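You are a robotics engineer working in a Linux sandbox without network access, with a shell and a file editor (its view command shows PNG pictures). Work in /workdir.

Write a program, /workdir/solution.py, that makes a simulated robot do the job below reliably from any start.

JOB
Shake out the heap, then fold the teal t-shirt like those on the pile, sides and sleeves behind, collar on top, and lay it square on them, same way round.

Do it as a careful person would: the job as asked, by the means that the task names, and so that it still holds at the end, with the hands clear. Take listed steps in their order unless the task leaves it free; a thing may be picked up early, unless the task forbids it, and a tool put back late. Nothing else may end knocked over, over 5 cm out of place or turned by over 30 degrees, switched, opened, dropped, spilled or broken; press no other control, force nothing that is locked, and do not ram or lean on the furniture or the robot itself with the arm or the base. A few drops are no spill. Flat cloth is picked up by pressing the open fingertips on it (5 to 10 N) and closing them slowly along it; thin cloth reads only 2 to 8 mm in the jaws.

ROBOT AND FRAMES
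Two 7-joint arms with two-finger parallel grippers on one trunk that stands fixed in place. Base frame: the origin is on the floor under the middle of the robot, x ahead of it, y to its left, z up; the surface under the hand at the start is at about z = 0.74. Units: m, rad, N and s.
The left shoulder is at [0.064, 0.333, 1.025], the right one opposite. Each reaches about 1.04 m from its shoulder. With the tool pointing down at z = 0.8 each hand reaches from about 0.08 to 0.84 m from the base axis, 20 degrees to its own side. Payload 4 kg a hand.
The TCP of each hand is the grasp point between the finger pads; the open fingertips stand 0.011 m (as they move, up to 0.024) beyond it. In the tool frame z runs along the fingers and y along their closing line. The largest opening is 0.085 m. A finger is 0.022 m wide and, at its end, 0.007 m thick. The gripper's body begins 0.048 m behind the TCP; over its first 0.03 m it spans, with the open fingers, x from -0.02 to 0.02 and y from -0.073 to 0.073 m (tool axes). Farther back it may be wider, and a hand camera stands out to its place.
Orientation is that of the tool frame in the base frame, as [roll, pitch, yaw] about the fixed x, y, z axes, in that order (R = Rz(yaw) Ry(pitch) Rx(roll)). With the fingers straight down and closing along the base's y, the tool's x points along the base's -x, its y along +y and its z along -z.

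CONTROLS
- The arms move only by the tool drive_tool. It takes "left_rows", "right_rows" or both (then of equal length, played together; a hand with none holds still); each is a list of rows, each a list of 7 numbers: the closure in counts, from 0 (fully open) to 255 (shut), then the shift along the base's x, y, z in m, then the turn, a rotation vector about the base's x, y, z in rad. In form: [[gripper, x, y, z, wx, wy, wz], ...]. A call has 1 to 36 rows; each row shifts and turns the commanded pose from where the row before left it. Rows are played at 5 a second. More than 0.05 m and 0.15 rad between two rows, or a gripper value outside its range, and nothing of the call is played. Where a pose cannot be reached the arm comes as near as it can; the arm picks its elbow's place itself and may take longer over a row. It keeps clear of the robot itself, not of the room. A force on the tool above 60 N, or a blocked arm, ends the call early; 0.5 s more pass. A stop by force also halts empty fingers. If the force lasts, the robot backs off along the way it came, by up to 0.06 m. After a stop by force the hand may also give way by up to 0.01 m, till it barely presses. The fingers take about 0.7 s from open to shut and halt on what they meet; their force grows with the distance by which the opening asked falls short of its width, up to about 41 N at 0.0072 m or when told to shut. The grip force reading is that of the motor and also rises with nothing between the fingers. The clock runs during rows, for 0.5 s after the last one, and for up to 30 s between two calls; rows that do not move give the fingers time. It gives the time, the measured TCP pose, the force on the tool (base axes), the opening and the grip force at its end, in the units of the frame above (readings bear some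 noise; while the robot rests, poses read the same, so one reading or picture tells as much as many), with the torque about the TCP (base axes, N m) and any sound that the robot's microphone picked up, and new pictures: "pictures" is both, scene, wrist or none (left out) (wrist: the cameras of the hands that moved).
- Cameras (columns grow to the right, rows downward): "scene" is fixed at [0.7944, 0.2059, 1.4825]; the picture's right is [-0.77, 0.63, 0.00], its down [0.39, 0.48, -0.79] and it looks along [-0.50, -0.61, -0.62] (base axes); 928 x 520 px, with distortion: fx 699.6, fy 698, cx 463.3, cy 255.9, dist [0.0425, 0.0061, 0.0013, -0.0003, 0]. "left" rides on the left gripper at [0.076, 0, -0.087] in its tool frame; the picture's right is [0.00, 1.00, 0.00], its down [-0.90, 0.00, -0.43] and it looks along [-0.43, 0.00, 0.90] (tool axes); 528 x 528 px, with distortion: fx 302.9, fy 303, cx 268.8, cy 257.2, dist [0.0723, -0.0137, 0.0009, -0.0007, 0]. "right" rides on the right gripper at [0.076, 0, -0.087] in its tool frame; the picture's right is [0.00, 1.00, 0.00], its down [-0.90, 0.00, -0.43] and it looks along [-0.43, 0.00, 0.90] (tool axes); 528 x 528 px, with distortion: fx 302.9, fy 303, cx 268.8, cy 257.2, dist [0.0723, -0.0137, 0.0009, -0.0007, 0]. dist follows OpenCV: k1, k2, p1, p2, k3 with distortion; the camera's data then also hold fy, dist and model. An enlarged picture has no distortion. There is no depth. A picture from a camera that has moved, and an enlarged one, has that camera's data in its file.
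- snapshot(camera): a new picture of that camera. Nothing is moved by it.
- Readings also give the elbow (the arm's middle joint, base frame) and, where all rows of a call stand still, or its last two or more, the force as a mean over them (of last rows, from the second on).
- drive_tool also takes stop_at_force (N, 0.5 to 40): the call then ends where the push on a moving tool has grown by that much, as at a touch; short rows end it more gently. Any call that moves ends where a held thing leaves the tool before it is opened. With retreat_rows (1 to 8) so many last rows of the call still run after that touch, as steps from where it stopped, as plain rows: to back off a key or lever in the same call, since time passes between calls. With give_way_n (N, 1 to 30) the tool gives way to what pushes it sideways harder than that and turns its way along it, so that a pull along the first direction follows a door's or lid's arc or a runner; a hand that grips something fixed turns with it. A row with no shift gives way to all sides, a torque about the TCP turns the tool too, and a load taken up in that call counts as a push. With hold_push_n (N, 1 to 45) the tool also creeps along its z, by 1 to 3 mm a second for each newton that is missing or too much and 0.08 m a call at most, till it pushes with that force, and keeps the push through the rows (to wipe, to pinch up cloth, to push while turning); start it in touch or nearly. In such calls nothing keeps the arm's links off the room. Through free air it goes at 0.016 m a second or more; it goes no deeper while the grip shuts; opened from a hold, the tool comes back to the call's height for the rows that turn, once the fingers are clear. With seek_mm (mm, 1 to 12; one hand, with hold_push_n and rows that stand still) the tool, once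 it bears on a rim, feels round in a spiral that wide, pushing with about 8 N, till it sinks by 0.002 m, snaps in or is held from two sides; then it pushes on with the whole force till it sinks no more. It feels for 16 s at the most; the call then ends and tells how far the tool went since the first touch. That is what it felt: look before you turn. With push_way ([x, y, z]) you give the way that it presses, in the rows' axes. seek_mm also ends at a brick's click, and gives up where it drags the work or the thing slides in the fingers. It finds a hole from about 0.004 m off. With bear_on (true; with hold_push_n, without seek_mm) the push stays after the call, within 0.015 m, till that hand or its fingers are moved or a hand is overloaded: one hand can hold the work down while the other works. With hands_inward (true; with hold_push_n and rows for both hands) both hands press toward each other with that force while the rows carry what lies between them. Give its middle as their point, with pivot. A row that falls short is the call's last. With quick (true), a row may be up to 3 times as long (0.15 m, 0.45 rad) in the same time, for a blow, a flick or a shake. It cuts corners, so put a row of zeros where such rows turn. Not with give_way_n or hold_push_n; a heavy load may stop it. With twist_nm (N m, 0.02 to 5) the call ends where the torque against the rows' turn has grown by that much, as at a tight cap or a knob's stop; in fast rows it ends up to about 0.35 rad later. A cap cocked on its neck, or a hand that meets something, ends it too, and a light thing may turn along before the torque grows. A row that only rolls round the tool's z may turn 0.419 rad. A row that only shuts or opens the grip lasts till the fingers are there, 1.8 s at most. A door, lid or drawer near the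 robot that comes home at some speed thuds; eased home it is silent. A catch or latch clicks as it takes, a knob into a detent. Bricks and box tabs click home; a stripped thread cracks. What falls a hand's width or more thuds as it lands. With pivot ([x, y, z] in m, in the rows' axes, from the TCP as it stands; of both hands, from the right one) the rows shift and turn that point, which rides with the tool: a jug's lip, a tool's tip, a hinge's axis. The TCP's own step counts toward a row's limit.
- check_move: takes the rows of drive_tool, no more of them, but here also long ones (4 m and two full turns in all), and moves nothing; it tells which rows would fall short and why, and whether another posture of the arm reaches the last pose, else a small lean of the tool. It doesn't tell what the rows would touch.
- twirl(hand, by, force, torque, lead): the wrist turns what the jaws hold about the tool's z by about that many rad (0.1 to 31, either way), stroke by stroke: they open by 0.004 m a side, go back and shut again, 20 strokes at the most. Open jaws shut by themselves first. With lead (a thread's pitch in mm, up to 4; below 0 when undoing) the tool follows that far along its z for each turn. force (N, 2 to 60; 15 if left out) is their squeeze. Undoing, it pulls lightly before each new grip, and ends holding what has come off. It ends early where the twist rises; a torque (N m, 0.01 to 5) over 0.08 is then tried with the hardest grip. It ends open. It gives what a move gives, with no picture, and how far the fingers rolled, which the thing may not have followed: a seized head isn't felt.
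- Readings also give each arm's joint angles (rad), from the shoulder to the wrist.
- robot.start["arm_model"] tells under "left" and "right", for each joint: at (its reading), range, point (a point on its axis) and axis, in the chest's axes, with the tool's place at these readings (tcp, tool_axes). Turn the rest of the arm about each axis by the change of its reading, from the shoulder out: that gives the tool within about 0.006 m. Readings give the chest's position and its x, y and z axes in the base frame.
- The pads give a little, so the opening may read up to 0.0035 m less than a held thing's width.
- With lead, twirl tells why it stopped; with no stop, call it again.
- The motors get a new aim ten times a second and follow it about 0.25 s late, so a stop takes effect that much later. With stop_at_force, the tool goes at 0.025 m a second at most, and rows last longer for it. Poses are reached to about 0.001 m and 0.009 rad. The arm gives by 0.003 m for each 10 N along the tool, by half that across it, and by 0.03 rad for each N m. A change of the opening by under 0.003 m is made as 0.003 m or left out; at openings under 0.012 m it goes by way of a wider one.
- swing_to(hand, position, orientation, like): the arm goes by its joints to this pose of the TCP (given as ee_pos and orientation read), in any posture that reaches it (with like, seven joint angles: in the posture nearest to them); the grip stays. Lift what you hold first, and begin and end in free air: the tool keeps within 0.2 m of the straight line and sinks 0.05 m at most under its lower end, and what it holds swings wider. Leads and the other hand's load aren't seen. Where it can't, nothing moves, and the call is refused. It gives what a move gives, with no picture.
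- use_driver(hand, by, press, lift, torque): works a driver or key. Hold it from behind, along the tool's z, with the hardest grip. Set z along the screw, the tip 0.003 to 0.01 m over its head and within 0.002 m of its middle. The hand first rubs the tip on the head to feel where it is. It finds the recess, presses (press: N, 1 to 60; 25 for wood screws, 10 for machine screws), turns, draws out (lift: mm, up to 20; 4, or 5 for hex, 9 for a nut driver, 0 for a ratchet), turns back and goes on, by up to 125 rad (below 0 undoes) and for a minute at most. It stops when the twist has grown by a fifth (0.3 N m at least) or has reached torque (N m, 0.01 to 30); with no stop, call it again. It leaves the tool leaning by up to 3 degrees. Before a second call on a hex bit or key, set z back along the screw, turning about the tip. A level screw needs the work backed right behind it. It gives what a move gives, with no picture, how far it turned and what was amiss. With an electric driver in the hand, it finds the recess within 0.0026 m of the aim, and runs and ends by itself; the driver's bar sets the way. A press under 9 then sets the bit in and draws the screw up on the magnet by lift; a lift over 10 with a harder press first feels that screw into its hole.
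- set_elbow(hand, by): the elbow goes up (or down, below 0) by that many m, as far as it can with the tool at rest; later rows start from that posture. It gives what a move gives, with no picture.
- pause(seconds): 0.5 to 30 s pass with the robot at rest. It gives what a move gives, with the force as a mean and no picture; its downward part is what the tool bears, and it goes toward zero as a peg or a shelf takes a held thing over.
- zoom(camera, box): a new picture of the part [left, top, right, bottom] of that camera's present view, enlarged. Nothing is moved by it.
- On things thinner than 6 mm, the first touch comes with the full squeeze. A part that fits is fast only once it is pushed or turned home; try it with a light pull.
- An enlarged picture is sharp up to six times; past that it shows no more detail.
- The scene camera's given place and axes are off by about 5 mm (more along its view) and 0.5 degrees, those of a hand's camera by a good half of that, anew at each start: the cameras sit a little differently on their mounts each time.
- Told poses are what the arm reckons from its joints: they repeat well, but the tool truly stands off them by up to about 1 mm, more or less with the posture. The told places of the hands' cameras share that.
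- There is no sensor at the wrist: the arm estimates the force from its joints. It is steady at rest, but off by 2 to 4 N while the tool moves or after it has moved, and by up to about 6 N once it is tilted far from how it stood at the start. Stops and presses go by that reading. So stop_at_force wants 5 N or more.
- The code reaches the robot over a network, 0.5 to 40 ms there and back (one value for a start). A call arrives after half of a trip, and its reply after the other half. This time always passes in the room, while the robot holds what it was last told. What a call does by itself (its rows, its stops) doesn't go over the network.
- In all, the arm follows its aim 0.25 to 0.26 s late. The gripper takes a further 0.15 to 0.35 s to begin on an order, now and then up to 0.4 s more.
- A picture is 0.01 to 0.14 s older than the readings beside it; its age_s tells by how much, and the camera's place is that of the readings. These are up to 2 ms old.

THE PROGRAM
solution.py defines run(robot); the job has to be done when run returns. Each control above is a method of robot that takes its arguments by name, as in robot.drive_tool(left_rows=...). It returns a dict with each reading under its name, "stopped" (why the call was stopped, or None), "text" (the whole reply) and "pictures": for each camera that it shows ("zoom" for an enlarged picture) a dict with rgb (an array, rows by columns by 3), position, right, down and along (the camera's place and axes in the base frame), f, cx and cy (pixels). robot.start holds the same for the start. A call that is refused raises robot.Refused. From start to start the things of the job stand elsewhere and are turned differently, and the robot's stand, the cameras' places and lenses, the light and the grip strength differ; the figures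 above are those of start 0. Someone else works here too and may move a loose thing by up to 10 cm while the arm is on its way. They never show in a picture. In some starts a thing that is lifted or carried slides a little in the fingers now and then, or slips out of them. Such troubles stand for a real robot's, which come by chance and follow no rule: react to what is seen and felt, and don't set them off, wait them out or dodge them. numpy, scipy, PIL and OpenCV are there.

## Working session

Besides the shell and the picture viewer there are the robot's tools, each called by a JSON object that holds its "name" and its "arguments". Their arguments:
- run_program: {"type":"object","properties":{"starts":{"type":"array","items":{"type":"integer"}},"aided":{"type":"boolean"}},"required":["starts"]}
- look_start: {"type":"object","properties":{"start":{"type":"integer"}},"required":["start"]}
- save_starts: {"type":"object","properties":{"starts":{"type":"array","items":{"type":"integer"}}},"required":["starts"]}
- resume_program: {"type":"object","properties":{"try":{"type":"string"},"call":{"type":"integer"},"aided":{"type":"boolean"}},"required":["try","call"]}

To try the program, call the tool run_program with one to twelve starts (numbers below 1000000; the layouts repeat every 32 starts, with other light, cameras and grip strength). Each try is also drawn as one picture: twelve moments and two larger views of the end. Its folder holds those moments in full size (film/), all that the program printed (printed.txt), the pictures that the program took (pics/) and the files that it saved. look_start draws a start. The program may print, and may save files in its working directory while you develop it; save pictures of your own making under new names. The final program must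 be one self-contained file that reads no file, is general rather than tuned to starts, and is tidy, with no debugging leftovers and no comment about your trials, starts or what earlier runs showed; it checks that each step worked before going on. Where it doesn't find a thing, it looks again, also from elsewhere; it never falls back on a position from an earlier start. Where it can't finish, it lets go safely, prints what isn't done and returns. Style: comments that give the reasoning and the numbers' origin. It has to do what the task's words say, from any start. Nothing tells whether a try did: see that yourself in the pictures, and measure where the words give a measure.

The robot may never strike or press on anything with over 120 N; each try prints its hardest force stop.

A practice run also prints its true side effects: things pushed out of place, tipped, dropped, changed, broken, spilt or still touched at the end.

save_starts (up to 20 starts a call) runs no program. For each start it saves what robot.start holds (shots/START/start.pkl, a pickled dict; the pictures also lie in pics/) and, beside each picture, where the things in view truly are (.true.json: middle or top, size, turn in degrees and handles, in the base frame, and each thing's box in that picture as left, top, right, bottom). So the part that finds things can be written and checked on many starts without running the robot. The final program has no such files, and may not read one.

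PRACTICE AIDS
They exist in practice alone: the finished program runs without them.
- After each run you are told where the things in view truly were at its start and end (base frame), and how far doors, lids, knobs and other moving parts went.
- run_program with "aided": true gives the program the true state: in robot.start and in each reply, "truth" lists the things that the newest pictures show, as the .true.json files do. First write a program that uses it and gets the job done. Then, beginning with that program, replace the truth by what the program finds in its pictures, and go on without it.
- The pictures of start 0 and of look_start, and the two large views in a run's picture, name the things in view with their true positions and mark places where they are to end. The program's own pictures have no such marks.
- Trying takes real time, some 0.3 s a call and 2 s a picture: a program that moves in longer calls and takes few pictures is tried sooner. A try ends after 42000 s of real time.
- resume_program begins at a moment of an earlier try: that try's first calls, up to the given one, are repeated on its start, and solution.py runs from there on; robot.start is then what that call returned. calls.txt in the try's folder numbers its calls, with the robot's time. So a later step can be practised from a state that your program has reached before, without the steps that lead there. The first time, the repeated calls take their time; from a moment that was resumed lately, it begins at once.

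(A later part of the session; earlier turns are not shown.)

```bash
cd /workdir; sed -n 700,1100p fold.py
```

```text
        xy = points[np.argmax(np.linalg.norm(points - middle, axis=1) - 3 * np.maximum(reach - 0.88, 0))]
        watch = arms.facing('right', np.maximum(xy - [0.05, 0], [0.42, self.wall + 0.12]), 1.05, 15)
        arms.move({**self.waiting(), 'right': [watch]}, 0.4)
        self.hang = DIAGONAL
        self.take_tip('right', heading(bearing(xy - middle)), watch)

    def take_off_pile(self):
        """The right hand takes the shirt back, by the collar if that shows: no other layer lies under it."""
        arms = self.arms
        poses = TopView(self.photos[:1], PILE_TOP + 0.02).prints(self.pile[2])
        xy = placed(poses[0], (0.228, -0.06)) if poses else placed(self.pile, (0.07, 0))
        arms.move({'left': [spot((0.5, self.pile[1] + 0.2), 1.2, -30, 15)],
                   'right': [arms.facing('right', xy - [0.1, 0.15], 1.05)]}, 0.4)
        self.hang = DIAGONAL
        arms.pinch({'right': arms.facing('right', xy, PILE_TOP - 0.01)}, SEAM_OPENING, 0.07)
        self.on_pile = False

    # -- shaking out

    def trail(self, holder):
        """Shake the shirt and trail it onto the table; the other hand takes the tip that hung lowest.
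        Tells whether the two hands now hold the ends of a diagonal."""
        arms, taker = self.arms, OTHER[holder]
        # Each arm draws away from the robot and off to its own side, which leaves the tip free.
        x, y, angle = {'left': (0.47, 0.34, 27), 'right': (0.53, 0.47, -44)}[holder]
        start, way = np.array([x, self.right + y]), heading(angle)
        arms.open([taker])
        arms.move({taker: self.waiting()[taker],
                   holder: [arms.facing(holder, (arms.at[holder][:2] + start) / 2, 1.15, 20)]}, 0.3)
        arms.move({holder: [arms.facing(holder, start, TABLE + max(self.hang, 0.66) + 0.08)]}, 0.35)
        arms.shake([holder])
        # The tip must touch down moving, or the cloth would settle on top of it.  Friction then holds
        # the trailing cloth in a catenary, so the hand goes on sideways farther than down.
        path = [arms.facing(holder, start + distance * way, TABLE + max(self.hang - drop, 0.1))
                for distance, drop in ((0.02, -0.03), (0.2, 0.07), (0.48, 0.32))]
        watch = arms.facing(taker, start + 0.09 * way, 1.05, 20)
        arms.move({holder: path, taker: [arms.at[taker]] * 2 + [watch]})
        # If the shirt was too short to reach the table, the next trail has to go lower.
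        whole, self.hang = self.hang == DIAGONAL, self.hang - 0.15
        self.take_tip(taker, -way, watch)
        self.hang = DIAGONAL
        # Only the whole diagonal touches down early enough to lie this far behind the hand.
        behind = np.linalg.norm(self.span()[:2])
        print(f'tip {behind:.3f} behind')
        if whole and behind > 0.265 and holder in arms.holding:
            return True
        arms.open([holder])
        return False

    def span(self):
        return self.arms.at['left'][:3] - self.arms.at['right'][:3]

    def carry(self, line, speed=0.25):
        """Move the held line; each entry gives the right hand's xy, the bearing of the left hand from
        it, and the height.  Both hands turn with the line, and their distance stays."""
        arms, span = self.arms, self.span()
        paths = {hand: [] for hand in HANDS}
        for xy, angle, height in line:
            for hand, distance in zip(HANDS, (np.linalg.norm(span), 0)):
                at = xy + distance * heading(angle)
                z = max(TABLE + height, PILE_TOP + 0.02 if self.by_pile(at, 0.04) else 0)
                paths[hand].append(spot(at, z, arms.at[hand][3] + wrapped(angle - bearing(span))))
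        arms.move(paths, speed)

    def lay(self, span, depth, y, end):
        """Lift the shirt by both hands, span apart, so that it hangs by depth, shake it and draw it flat
        onto the table.  The right hand goes along y and ends at x = end, with the shirt behind it."""
        arms = self.arms
        # Cloth doesn't slide, so the draw must be as long as the hang and the bend where it lands,
        # as far as the left arm reaches and the table's depth of 0.8 allows.
        shoulder = arms.shoulder['left']
        reach = shoulder[0] + np.sqrt(1.03 ** 2 - (y + span - shoulder[1]) ** 2 - (TABLE + depth - shoulder[2]) ** 2)
        far = min(end + depth + 0.04, reach, self.near + 0.7)
        paths = {}
        for hand, offset in zip(HANDS, (span, 0)):
            top = spot((min(far, 0.82), y + offset), TABLE + depth + 0.1, -10)
            paths[hand] = [arms.at[hand] * 0.7 + top * 0.3 + [0, 0, 0.05, 0, 0], top]
        arms.move(paths, 0.35)
        arms.shake(HANDS)
        self.carry([((far, y), 90, depth + 0.01)])
        self.carry([((far + share * (end - far), y), 90, height)
                    for share, height in ((0.3, 0.76 * depth), (0.73, 0.33 * depth), (1, 0.05))])

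    def lay_flat(self, span):
        """From a hem corner in the left hand and that side's sleeve in the right the shirt hangs by 0.67."""
        self.lays += 1
        self.lay(span, 0.67, self.right + 0.14, self.near + 0.015)
        self.arms.release(HANDS)

    def take_sleeve(self):
        """The shirt lies doubled on its diagonal.  The right hand takes the free corner.  Tells whether
        that is a sleeve and the left hand holds the hem corner of the same side."""
        arms = self.arms
        ends = {hand: arms.at[hand][:2] for hand in HANDS}
        arms.release(['right'])
        arms.open(['right'])
        watch = spot((ends['right'][0] + 0.24, self.right + 0.36), 1.15, 0, 20)
        arms.move({'right': [spot((0.5, self.right + 0.2), 1.0, 0), watch]}, 0.4)
        # Only the part with the collar and the free sleeve shows its true outline.
        view = self.shirt_view([arms.photo('right')]).hide(GRID[..., 0] < ends['right'][0] + 0.15)
        fits = []
        for hand, side in zip(HANDS, (1, -1)):
            # If this hand has the hem corner, the shirt's axis lies about 50 degrees off the draw,
            # and the slack has let the shirt fall about 0.05 outward and 0.07 towards that hand.
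            corner = ends[hand] + (0.05, 0.07 * side)
            guesses = [(*(corner + (dx, dy) - placed((0, 0, -side * angle), (HEM, side * SEAM))), -side * angle)
                       for angle in range(35, 66, 5) for dx in np.arange(-0.1, 0.07, 0.02)
                       for dy in np.arange(-0.08, 0.09, 0.02)]
            pose, agreement = view.fit(SHIRT, guesses)
            sleeve_off = np.linalg.norm(placed(pose, (SLEEVE_TIP[0], side * SLEEVE_TIP[1]))
                                        - self.tip_hold(view, heading(pose[2] + 90 * side), 0))
            inside = area_of(placed(pose, SHIRT)) & view.known
            overlap = (inside & view.cloth).sum() / (inside | view.cloth).sum()
            print(f'sleeve fit {side} {pose.round(2)} agreement {agreement:.2f} off {sleeve_off:.3f} overlap {overlap:.2f}')
            if agreement > 0.35 and abs(pose[2] + 50 * side) < 19 and sleeve_off < 0.05 and overlap > 0.8:
                fits.append((agreement, side, pose[2] + 90 * side))
        _, side, direction = max(fits, default=(0, 0, 0))
        if side != 1:
            arms.release(['left'])
            arms.move({'left': self.waiting()['left']}, 0.4)
        self.take_tip('right', heading(direction), watch)
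        return 'left' in arms.holding

    def shake_out(self):
        """Pass the shirt on to the other hand.  Once the hands have its diagonal, spread it."""
        self.lays = 0
        if self.trail('right' if 'right' in self.arms.holding else 'left'):
            # The trailed cloth has 0.08 or more of slack.  Doubled on the diagonal it hangs by 0.46.
            span = min(np.linalg.norm(self.span()) + 0.07, 0.65)
            self.lay(span, 0.47, self.right + 0.105, max(self.near + 0.02, self.pile[0] - 0.11))
            if self.take_sleeve():
                self.lay_flat(SIDE_SPAN)

    def lay_again(self, view):
        """Spread a shirt anew that lies open but creased or face down.  Tells whether that could be done."""
        pose, _ = view.fit(SHIRT, view.search(SHIRT))
        body = view.covered(placed(pose, band(HEM, SHOULDER[0], SEAM)))
        face_up = view.print.sum() * CELL ** 2 > 0.2 * PRINT_AREA
        print(f'shirt at {pose.round(3)}, body {body:.2f}, face up {face_up}')
        if self.lays > 2 or abs(wrapped(pose[2] - SPREAD_TURN)) > 25 or body < 0.8:
            return False
        # Laid from its near side the shirt keeps the same face up; from the far side it turns over.
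        for side in (-1, 1) if face_up else (1,):
            corner = placed(pose, (HEM, side * (SEAM + 0.03)))
            holds = [self.nearest(view, corner, 0.012),
                     self.nearest(view, placed(pose, (SLEEVE_TIP[0] + 0.05, side * 0.5)), 0.012)]
            print(f'side {side}: holds {own(pose, holds).round(3).tolist()}')
            if np.linalg.norm(holds[0] - corner) < 0.16 and side * own(pose, holds[1])[1] > 0.25:
                self.pinch({hand: self.arms.facing(hand, xy, TABLE) for hand, xy in zip(HANDS, holds)}, TIP_OPENING)
                # Each pinch takes up about 0.017 of the side's length.
                self.lay_flat(min(np.linalg.norm(self.span()) - 0.035, SIDE_SPAN))
                return True
        return False

    # -- folding

    def spread_pose(self, view):
        """The shirt's pose, if it lies face up with the cross fold smooth from seam to seam."""
        for pose in view.prints(SPREAD_TURN):
            middle = placed(pose, (CROSS_FOLD, 0))
            seams = np.array([view.extent(middle, pose[2] + turn) for turn in (90, -90)])
            body = view.covered(placed(pose, band(CROSS_FOLD - 0.1, SHOULDER[0], 0.2)))
            creased = view.creased(placed(pose, band(CROSS_FOLD - 0.05, 0.05, 0.2)))
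            sleeve = view.covered(placed(pose, np.array([*SLEEVE, SHOULDER]) * [1, -1]))
            print(f'spread at {pose.round(3)}: seams {seams.round(3)} body {body:.2f} creased {creased:.3f} sleeve {sleeve:.2f}')
            if (abs(pose[2] - SPREAD_TURN) < 22 and abs(seams - SEAM).max() < 0.04
                    and body > 0.95 and creased < 0.015 and sleeve > 0.3):
                return pose

    def halved_pose(self, view):
        """The shirt's pose, if its hem is behind and the right side fold is smooth."""
        for pose in view.prints(HALVED_TURN):
            fold = -view.extent(placed(pose, (0, -SIDE_FOLD)), pose[2] + 180)
            outline = view.agreement(HALVED, pose, 0.02)
            creased = view.creased(placed(pose, [(-0.09, 0), (0.15, 0), (0.15, -0.17), (-0.09, -0.17)]))
            print(f'halved at {pose.round(3)}: fold {fold:.3f} outline {outline:.2f} creased {creased:.3f}')
            if abs(pose[2] - HALVED_TURN) < 22 and abs(fold - CROSS_FOLD) < 0.03 and outline > 0.55 and creased < 0.03:
                return pose

    def fold_across(self, view, pose):
        """Lift the shirt by both side seams on the cross fold and draw it down with the collar half on top."""
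        arms = self.arms
        middle = placed(pose, (CROSS_FOLD, 0))
        targets = {}
        for hand, angle in zip(HANDS, (pose[2] + 90, pose[2] - 90)):
            xy = middle + (view.extent(middle, angle) - 0.025) * heading(angle)
            # The fingers close across the fold, unless the hand has to tilt: then they must close level.
            near = np.linalg.norm(xy - arms.shoulder[hand][:2]) < 0.68
            targets[hand] = spot(xy, TABLE, pose[2] + 90) if near else arms.facing(hand, xy, TABLE)
        # The turn that follows would carry the right elbow to the wall, so it starts 0.9 rad inward.
        arms.swing('right', spot(targets['right'][:2] + [0.05, -0.05], 1.0, targets['right'][3]), 0.9)
        self.pinch(targets, SEAM_OPENING)
        # The collar ends turned to the right, which brings the right side fold within both hands' reach.
        angle, length = HALVED_TURN + 90, COLLAR - CROSS_FOLD
        span = np.linalg.norm(self.span())
        end = np.array([max(self.near + 0.03, 0.31), self.right + 0.265])
        start = np.array([0.74, self.right + 0.105])
        pivot = start + span * heading(angle)
        turning = [(pivot - span * heading(a), a, length + 0.06) for a in (25, 48, angle)]
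        self.carry([(arms.at['right'][:2] + [0.03, 0], bearing(self.span()), 0.2)] + turning)
        self.carry([(start, angle, length)])
        # Once the hem touches, the hands go sideways farther than down, to draw it out flat underneath.
        self.carry([(start + share * (end - start), angle, height)
                    for share, height in ((0.22, 0.26), (0.6, 0.17), (0.95, 0.045), (1, 0.02))])
        arms.release(HANDS)

    def fold_onto_pile(self, view, pose):
        """Lift the halved shirt by its right side fold and lower it onto the pile in a zigzag."""
        arms = self.arms
        fold = -view.extent(placed(pose, (0, -SIDE_FOLD)), pose[2] + 180)
        # The right hand is as near the shoulder as it can be with the hem still under it; the hem
        # would hang askew otherwise.
        holds = {'left': fold + 0.022, 'right': min(2 * fold - HEM - 0.035, 0.15)}
        self.pinch({hand: spot(placed(pose, (x, -SIDE_FOLD)), TABLE + 0.003, pose[2]) for hand, x in holds.items()},
                   FOLD_OPENING)

        def follow(frames):
            # High up the right hand has to tilt; the left tilts with it to keep its camera clear.
            arms.move({hand: [spot(placed(frame, (x, y)), z, frame[2], min(60 * (z - PILE_TOP), 14) * (hand == 'left'))
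                              for frame, y, z in frames] for hand, x in holds.items()})

        # Half of the gathered cloth stands above the fingertips; the rest of the width hangs below them.
        pleat = FOLD_OPENING / 2
        hang = SIDE_FOLD + SLEEVE_TIP[1] - pleat
        top = PILE_TOP + 0.006
        # A length that differs from the pile's is shared between both ends.
        pile = self.pile + np.append(heading(self.pile[2]) * (CROSS_FOLD - fold) / 2, 0)
        between = (pose + pile) / 2 + [0.05, 0, 0]
        landing = 2 * SIDE_FOLD - SLEEVE_TIP[1] + 0.01
        # Peel it off the table in an arc, until it hangs free.
        follow([(pose, -SIDE_FOLD + 0.02, TABLE + 0.15), (pose + [0.05, 0, 0], -0.02, TABLE + 0.33),
                (between, landing, top + hang + 0.04), (pile, landing, top + hang + 0.04)])
        arms.call('pause', seconds=0.5)
        # The far side lands first and is laid out past the left fold; coming back rolls that fold into place.
        follow([(pile, landing, top + hang - 0.02), (pile, 0.06, top + hang - 0.11),
                (pile, SIDE_FOLD + OVERLAY, top + 0.235)])
        follow([(pile, 0.07, top + 0.18), (pile, -SIDE_FOLD + pleat + 0.03, top + 0.06),
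                (pile, -SIDE_FOLD + pleat, top + 0.02)])
        self.on_pile = True
        # On their way out the fingers lay the standing pleats down.
        arms.release(HANDS, SWEEP * heading(pile[2] - 90))

    def flaw(self):
        """What is amiss with the top of the pile, if anything."""
        view = TopView(self.photos[:1], PILE_TOP + 0.015)
        poses = view.prints(self.pile[2])
        if not poses:
            return 'its print does not show whole'
        askew = np.linalg.norm(placed(poses[0], FOLDED) - placed(self.pile, FOLDED), axis=1).max()
        around = self.pile_area(0.15) & ~area_of(placed(self.pile, band(-0.12, 0.252, 0.143)), 0.023)
        outside = (view.cloth & around).sum() * CELL ** 2
        creased = view.creased(placed(self.pile, band(-0.09, 0.13, 0.115)))
        print(f'on the pile at {own(self.pile, poses[0][:2]).round(3)} {poses[0][2] - self.pile[2]:.1f}: '
              f'askew {askew:.3f} outside {outside:.4f} creased {creased:.3f}')
        if askew > 0.035:
            return 'it lies askew'
        if outside > 0.0003:
            return 'a part of it sticks out'
        if creased > 0.02:
            return 'it is not smooth'

    # -- the whole

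    def step(self):
        """Look at the shirt and do what its state calls for.  Tells whether the work is at an end."""
        self.look()
        if self.on_pile:
            flaw = self.flaw()
            # Beginning again takes about a third of the time allowed.
            if flaw and self.time_used() < 0.5:
                print('folding it again, since', flaw)
                return self.take_off_pile()
            print(f'not done: the shirt is on the pile, but {flaw}' if flaw else 'done')
            return True
        self.pile = find_pile(self.photos, self.pile)
        view = self.find_shirt()
        if view is None:
            self.take_off_pile()
        elif (pose := self.halved_pose(view)) is not None:
            self.fold_onto_pile(view, pose)
        elif (pose := self.spread_pose(view)) is not None:
            self.fold_across(view, pose)
        elif not self.lay_again(view):
            self.grasp()

    def put_down(self):
        """Lay down what is still held, along the middle of the strip, and lift the hand clear."""
        arms = self.arms
        if not arms.holding:
            return
        hand = max(arms.holding)
        arms.open([OTHER[hand]])
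        try:
            arms.move({OTHER[hand]: self.waiting()[OTHER[hand]]}, 0.4)
            arms.move({hand: [arms.facing(hand, (x, self.right + 0.33), TABLE + height)
                              for x, height in ((0.75, 0.55), (0.45, 0.08))]})
            arms.release([hand])
        except Setback:
            arms.open([hand])
            arms.still([hand])

    def run(self):
        self.survey()
        setbacks = 0
        while setbacks < 9 and self.time_used() < 0.88:
            try:
                if self.arms.holding:
                    self.shake_out()
                elif self.step():
                    return
                setbacks = 0
            except Setback as setback:
                print('setback:', setback)
                setbacks += 1
                if setbacks % 3 == 0:
                    self.put_down()
        print('not done: the shirt could not be folded onto the pile')
        self.put_down()


def run(robot):
    try:
        Job(robot).run()
    except (LookupError, Setback) as reason:
        print('not done:', reason)
```

```bash
cd /workdir; cat solution.py; echo ------; cat devrun.py; ls; ls tools tools/t sim v | head -120
```

```text
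import sys; sys.path.insert(0,'/workdir')
import devrun, logbot
V={0:(.010,.035,.43,.07,.05),1:(.016,.035,.455,.055,.05),2:(.010,.05,.455,.07,0),5:(.016,.05,.43,.055,0),
   10:(.010,.035,.455,.055,0),11:(.016,.035,.43,.07,0),16:(.010,.05,.43,.055,.05),18:(.016,.05,.455,.07,.05),
   24:(.012,.04,.44,.07,.05),27:(.012,.04,.44,.055,.05),28:(.012,.04,.44,.07,0),30:(.012,.04,.44,.055,.05)}
def run(robot):
    v=V[logbot.start_number()%32]
    devrun.run(robot,13500,**dict(zip(('TIP_INSET','TIP_OPENING','SIDE_SPAN','FOLD_OPENING','SWEEP'),v)))
------
"""development only: run fold.py with logging and inspection pictures"""
import sys; sys.path.insert(0,'/workdir')
import numpy as np, traceback, shutil
import fold, logbot
from logbot import log
fold.print=log
def zoom(job,xyz,half=.26):
    pic=job.arms.robot.start['pictures']['scene']; P=np.array(xyz)+half*np.array([[1,1,0],[1,-1,0],[-1,1,0],[-1,-1,0]])*.8
    u,v=fold.project(pic,P); H,W=pic['rgb'].shape[:2]
    box=[int(max(u.min(),0)),int(max(v.min(),0)),int(min(u.max(),W)),int(min(v.max(),H))]
    if box[2]-box[0]>30 and box[3]-box[1]>30:
        try: job.arms.robot.zoom(camera='scene',box=box)
        except job.arms.robot.Refused: pass
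def inspect(job):
    a=job.arms; p=job.pile; m=fold.placed(p,(.06,0)); zoom(job,[*m,.8])
    a.move({'left':[fold.spot(m+[-.03,0],1.08,0,15)],'right':[a.facing('right',m+[0,-.42],.98,0)]},.4); a.photo('left')
    a.move({'right':[fold.spot(m+[0,-.33],.92,-90,0)]},.4); a.photo('right')
    a.move({'left':[fold.spot(m+[.27,0],.97,0,0)]},.4); a.photo('left')
    a.move({'left':[fold.spot(m+[0.05,.3],1.0,90,0)]},.4); a.photo('left')
class Once(fold.Job):
    def flaw(s):
        r=fold.Job.flaw(s); log('FLAW',r); return None if s.on_pile else r
def run(robot,limit,**const):
    shutil.copy('/workdir/fold.py','fold_used.txt'); log('variant',const)
    for k,v in const.items(): assert hasattr(fold,k); setattr(fold,k,v)
    R=logbot.Logged(robot,limit); job=Once(R)
    try:
        job.run(); R.limit+=600; inspect(job)
    except (Exception,logbot.Abort): log(traceback.format_exc()); print('failed')
__pycache__
dev.py
devrun.py
dry.py
exp1.py
exp2.py
fold.py
logbot.py
pics
runs
shots
sim
solution.py
start0
tools
v
sim:
cloth.py
drytest.py
fake.py
heap.py
heap1_0.npy
heap1_1.npy
heap1_2.npy
heap1_3.npy
heap1_4.npy
heap1_5.npy
heap2_0.npy
heap2_1.npy
jit.py
render.py
t0.py
t1.py
t10.py
t11.py
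t12.py
t2.py
t3.py
t4.py
t5.py
t6.py
t7.py
t8.py
t9.py
tryit.py
world.py

tools:
film.py
final.py
geo.py
kin.py
lg.py
own.py
pf.py
q.py
replay.py
sheet.py
sheet0.py
short.sh
t
tipsheet.py
tops.py
trails.py
tt.py
vt.py

tools/t:
d.py
e.py
h.py

v:
a.png
b.png
c.png
fold_011.py
fold_013.py
fold_013b.py
fold_014.py
fold_014a.py
starts0.png
starts1.png
starts2.png
starts3.png
```

```bash
cd /workdir; cat logbot.py; echo -----; cat tools/replay.py; echo -----; cat /tmp/k.py; echo -----; cat /tmp/j.py; echo ----; cat /tmp/e.py; echo ----; cat /tmp/h.py
```

```text
"""development only: a robot proxy that logs every call and adds scene pictures"""
import numpy as np, time, pickle, os, builtins, traceback, sys
class Abort(BaseException): pass
def log(*a):
    with open('log.txt','a') as f: builtins.print(*a,file=f)
class Logged:
    def __init__(s,robot,wall_limit=9000,scene=True):
        s.r=robot; s.start=robot.start; s.Refused=robot.Refused; s.n=0; s.t0=time.time(); s.L=[]; s.limit=wall_limit; s.scene=scene; s.T=None
    def __getattr__(s,name):
        def call(**k):
            if time.time()-s.t0>s.limit: raise Abort('wall time')
            where='<'.join(f.name for f in traceback.extract_stack()[::-1] if f.filename.endswith(('fold.py','solution.py')) and f.name not in('call','drive','run','<listcomp>','<dictcomp>'))
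            if name=='drive_tool' and s.scene: k.setdefault('pictures','scene')
            s.n+=1; t=time.time()
            try: r=getattr(s.r,name)(**k)
            except s.Refused as e: log(f'#{s.n} {name} {where} REFUSED {e}'); s.L.append((name,k,None,where)); raise
            s.L.append((name,k,{a:b for a,b in r.items() if a!='pictures'},where)); pickle.dump(s.L,open('log.pkl','wb'))
            n=len(k.get('left_rows',k.get('right_rows',[])))
            log(f"#{s.n} {name}[{n}] {where} t={r.get('time')} wall={time.time()-s.t0:.0f}(+{time.time()-t:.0f}) stop={r.get('stopped')}")
            if name not in('snapshot','zoom'):
                for h in('left','right'):
                    if name=='drive_tool' and h+'_rows' not in k and r[h+'_width']>0.02: continue
                    log('   ',h[0],r[h+'_ee_pos'],'w',r[h+'_width'],'F',r[h+'_contact_force'],'q',np.round(r[h+'_joint angles'],2).tolist(),'e',np.round(r[h+'_elbow'],2).tolist())
                for l in r['text'].split('\n'):
                    if (':' not in l or l.split(':')[0] not in r) and 'allow a turn' not in l and l.strip() and 'picture' not in l: log('    >',l[:240])
            for t in r.get('truth',[]):
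                if t['name']=='teal t-shirt': s.T=t; log('    T',t.get('own_corners'),t.get('neck'),t.get('lies_open'),t.get('top_z'))
            return r
        return call
def start_number(): return int(os.getcwd().split('start')[-1].split('_')[0])
-----
import sys,pickle,json,glob,cv2,numpy as np,os
sys.path.insert(0,'/workdir')
import fold
from pf import index
def picture(d,n,cam):
    f=index(d)[n,cam]; j=json.load(open(f+'.json')); j['rgb']=cv2.imread(f+'.png')[...,::-1].copy()
    for k in('position','right','down','along'): j[k]=np.array(j[k])
    if 'f' not in j: j['f']=j['fx']
    return j
class Run:
    def __init__(s,name):
        s.d='/workdir/runs/'+name; s.L=pickle.load(open(s.d+'/log.pkl','rb')); s.n=int(name.split('start')[-1].split('_')[0]); s.name=name
        s.st=pickle.load(open(f'/workdir/shots/{s.n%32}/start.pkl','rb'))
    def arms(s,n):
        class R: start=s.st
        A=fold.Arms(R)
        for x in s.L[:n]:
            if x[2]: A.state.update(x[2])
        return A
    def photo(s,n):
        cam=s.L[n-1][1]['camera']; return s.arms(n).photo(cam,picture(s.d,n,cam))
    def truth(s,n):
        for x in s.L[:n][::-1]:
            for t in (x[2] or {}).get('truth',[]):
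                if t['name']=='teal t-shirt': return t
    def looks(s): return [i for i,x in enumerate(s.L[:-1],1) if 'take_photos' in x[3] and x[1].get('camera')=='left']
def px(p): return (int((fold.ORIGIN[1]+599*fold.CELL-p[1])/fold.CELL),int((fold.ORIGIN[0]+399*fold.CELL-p[0])/fold.CELL))
def image(view):
    im=np.clip(view.rgb,0,255).astype(np.uint8)[...,::-1]*view.known[...,None]; return np.ascontiguousarray(im[::-1,::-1])
def sheet(ims,per):
    ims=ims+[0*ims[0]]*(-len(ims)%per)
    if os.path.exists('/workdir/v/a.png'): os.remove('/workdir/v/a.png')
    cv2.imwrite('/workdir/v/a.png',np.vstack([np.hstack(ims[i:i+per]) for i in range(0,len(ims),per)]))
def job(R,n):
    """a Job as it stood after call n"""
    class B: start=R.st
    J=fold.Job(B); J.arms=R.arms(n); J.pile=None
    for k in R.looks():
        if J.pile is None: J.photos=[R.photo(k),R.photo(k+1)]; J.pile=fold.find_pile(J.photos,None)
    w=fold.find_wall(J.photos[1],J.pile); J.wall=J.pile[1]-.66 if w is None else w; J.right=max(J.wall,J.pile[1]-.7); J.near=max(.26,J.pile[0]-.17)
    return J
def outline(im,pose,O,c=(0,0,255)): cv2.polylines(im,[np.array([px(q) for q in fold.placed(pose,O)])],True,c,1)
-----
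import sys; sys.path.insert(0,'/workdir/tools')
from replay import *
from fold import *
np.set_printoptions(suppress=True)
line=mirrored([(0.222,0.14),*NECK]); LINE=np.vstack([line,line[-2:0:-1]])
def collar(view,pose):
    g=[np.r_[placed(pose,(dx,dy)),pose[2]+t] for dx in(-.03,-.015,0,.015) for dy in np.arange(-.04,.041,.01) for t in(0,)]
    p,a=view.fit(LINE,g); return own(pose,placed(p,(.238,0))).round(3),round(p[2]-pose[2],1),round(float(a),2)
cases=[('013_start10',73,1,.746,-20),('014_start74',123,1,.746,-20),('014_start75',96,1,.746,-20),('014_start91',125,1,.746,-20),('014_start94',205,1,.746,-20),('013_start29',86,1,.746,-20),('013_start10',56,1,.744,-75),
 ('014_start74',70,1,.744,-75),('014_start74',88,1,.744,-75),('014_start74',106,1,.744,-75),('014_start75',60,1,.744,-75),('014_start75',79,1,.744,-75),('014_start82',60,1,.744,-75),('014_start82',104,1,.744,-75),('014_start91',108,1,.744,-75),('014_start94',187,1,.744,-75),
 ('013_start10',89,0,.8,0),('014_start74',139,0,.8,0),('014_start75',112,0,.8,0)]+[(f'014_start{s}',4,0,.784,0) for s in(64,65,66,69,74,75)]
for name,n,cam,z,turn in cases:
    R=Run(name); ph=R.photo(n+cam); view=TopView([ph],z); P=view.prints(turn)
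    if cam: P=sorted(P,key=lambda p:p[1])
    if not P: print(name,n,'no print'); continue
    pose=P[0]; T=R.truth(n+1)
    print(name,n,pose.round(3),'N',own(pose,T['neck'][:2]).round(3) if n>9 else '',collar(view,pose),'false',[collar(view,pose+[0,0,t])[2] for t in(90,180,270)],'cr %.3f %.3f'%(view.creased(placed(pose,band(.12,.2,.1))),view.creased(placed(pose,band(-.09,.13,.115)))))
-----
import sys; sys.path.insert(0,'/workdir/tools')
from replay import *
from fold import *
ims=[]; k=1500
cases=[('013_start10',73,1,.746,-20),('014_start74',123,1,.746,-20),('014_start75',96,1,.746,-20),('014_start91',125,1,.746,-20),('014_start94',205,1,.746,-20),('013_start10',56,1,.744,-75),
 ('013_start10',89,0,.8,0),('014_start74',139,0,.8,0),('014_start75',112,0,.8,0),('014_start74',4,0,.784,0),('014_start82',4,0,.784,0),('014_start91',4,0,.784,0)]
for name,n,cam,z,turn in cases:
    R=Run(name); ph=R.photo(n+cam); view=TopView([ph],z); P=view.prints(turn)
    if turn==-20: P=[p for p in P if p[1]<.1]
    pose=P[0]
    g=np.stack(np.meshgrid(np.arange(.3,-.16,-1/k*1.5),np.arange(.2,-.2,-1/k*1.5),indexing='ij'),-1); W=np.dstack([placed(pose,g),np.full(g.shape[:2],z)])
    u,v=project(ph.picture,W); im=cv2.remap(ph.rgb,u,v,cv2.INTER_CUBIC); m=np.median(im[130:170,150:250,1]); im=np.clip((im-m*.45)*150/(m*.55),0,255).astype(np.uint8)[...,::-1].copy()
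    for x in(.1,.15,.2,.25): cv2.line(im,(0,int((.3-x)*1000)),(12,int((.3-x)*1000)),(0,0,255))
    for y in(-.1,-.05,0,.05,.1): cv2.line(im,(int((.2-y)*1000),20),(int((.2-y)*1000),32),(0,0,255))
    cv2.putText(im,f'{R.n}:{n} {pose.round(2)}',(3,14),0,.4,(0,0,255),1); ims.append(im)
sheet(ims,4)
----
import sys,time; sys.path.insert(0,'/workdir/tools')
from replay import *
from fold import *
ims=[]
for r,n in((10,39),(11,72),(18,39),(29,51),(16,62),(19,61)):
    R=Run(f'013_start{r}'); J=job(R,n); A=R.arms(n-4); print('==',r,n)
    J.arms.at={h:np.r_[A.tip(h),0,0] for h in HANDS}; J.arms.holding={'left','right'}
    ph=R.photo(n); J.arms.photo=lambda h:ph; J.arms.move=lambda *a,**k:None; J.arms.release=lambda h:J.arms.open(h)
    got=[]; J.pinch=lambda t,o:got.append(t)
    print(J.take_sleeve(),got[0]['right'].round(3))
    T=R.truth(n); print(T['own_corners'])
    im=image(J.shirt_view([ph])); cv2.circle(im,px(got[0]['right']),4,(0,0,255),1); ims.append(im[30:380,70:570])
sheet(ims,3)
R=Run('013_start10'); J=job(R,89); J.photos=[R.photo(89),R.photo(90)]; print(J.flaw())
for r in (0,1,2,10,11,16,18,19,20,27,29,31):
    R=Run(f'013_start{r}'); J=job(R,3); print(J.flaw())
----
# own-frame view of looks: h.py per kind run:calls
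import sys,time; sys.path.insert(0,'/workdir/tools')
from replay import *
from fold import *
ims=[]; k=800
for a in sys.argv[3:]:
    name,calls=a.split(':'); R=Run(name)
    for n in map(int,calls.split(',')):
        J=job(R,n); J.photos=[R.photo(n),R.photo(n+1)]; half=sys.argv[2]=='h'
        view=J.shirt_view(J.photos); pose=view.prints(HALVED_TURN if half else SPREAD_TURN)[0]
        x0,x1=(.3,-.2) if half else (.3,-.45)
        g=np.stack(np.meshgrid(np.arange(x0,x1,-1/k),np.arange(.38,-.38,-1/k),indexing='ij'),-1); W=np.dstack([placed(pose,g),np.full(g.shape[:2],TABLE+.006)])
        out=np.zeros(g.shape[:2]+(3,),np.uint8); best=np.zeros(g.shape[:2])
        for ph in J.photos:
            u,v=project(ph.picture,W); ray=W-ph.eye; st=-ray[...,2]/np.linalg.norm(ray,axis=2)*cv2.remap(ph.clear,u,v,cv2.INTER_NEAREST)
            im=cv2.remap(np.clip(ph.rgb*1.35,0,255).astype(np.uint8)[...,::-1].copy(),u,v,cv2.INTER_CUBIC); out[st>best]=im[st>best]; best=np.maximum(best,st)
        P=lambda q:(int(round((.38-q[1])*k)),int(round((x0-q[0])*k)))
        cv2.polylines(out,[np.array([P(q) for q in (HALVED if half else SHIRT)])],True,(0,255,255),1)
        cv2.polylines(out,[np.array([P(q) for q in own(pose,placed(J.pile,band(-.118,.254,.143)))])],True,(0,255,0),1)
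        T=R.truth(n+1)
        for q,c in zip(own(pose,np.array(T['own_corners']+[T['neck']])[:,:2]),[(0,0,255)]*2+[(255,0,0)]*2+[(255,255,255)]): cv2.circle(out,P(q),4,c,-1)
        nx=[i for i,x in enumerate(R.L,1) if i>n and 'shut' in x[3]][:1]
        for i in nx:
            A=R.arms(i)
            if i-n<9:
                for h in HANDS: cv2.drawMarker(out,P(own(pose,A.tip(h)[:2])),(255,0,255),0,14,2)
        cv2.putText(out,f'{R.n}:{n} {pose.round(2)}',(3,14),0,.5,(0,0,255),1); ims.append(out)
sheet(ims,int(sys.argv[1]))
```

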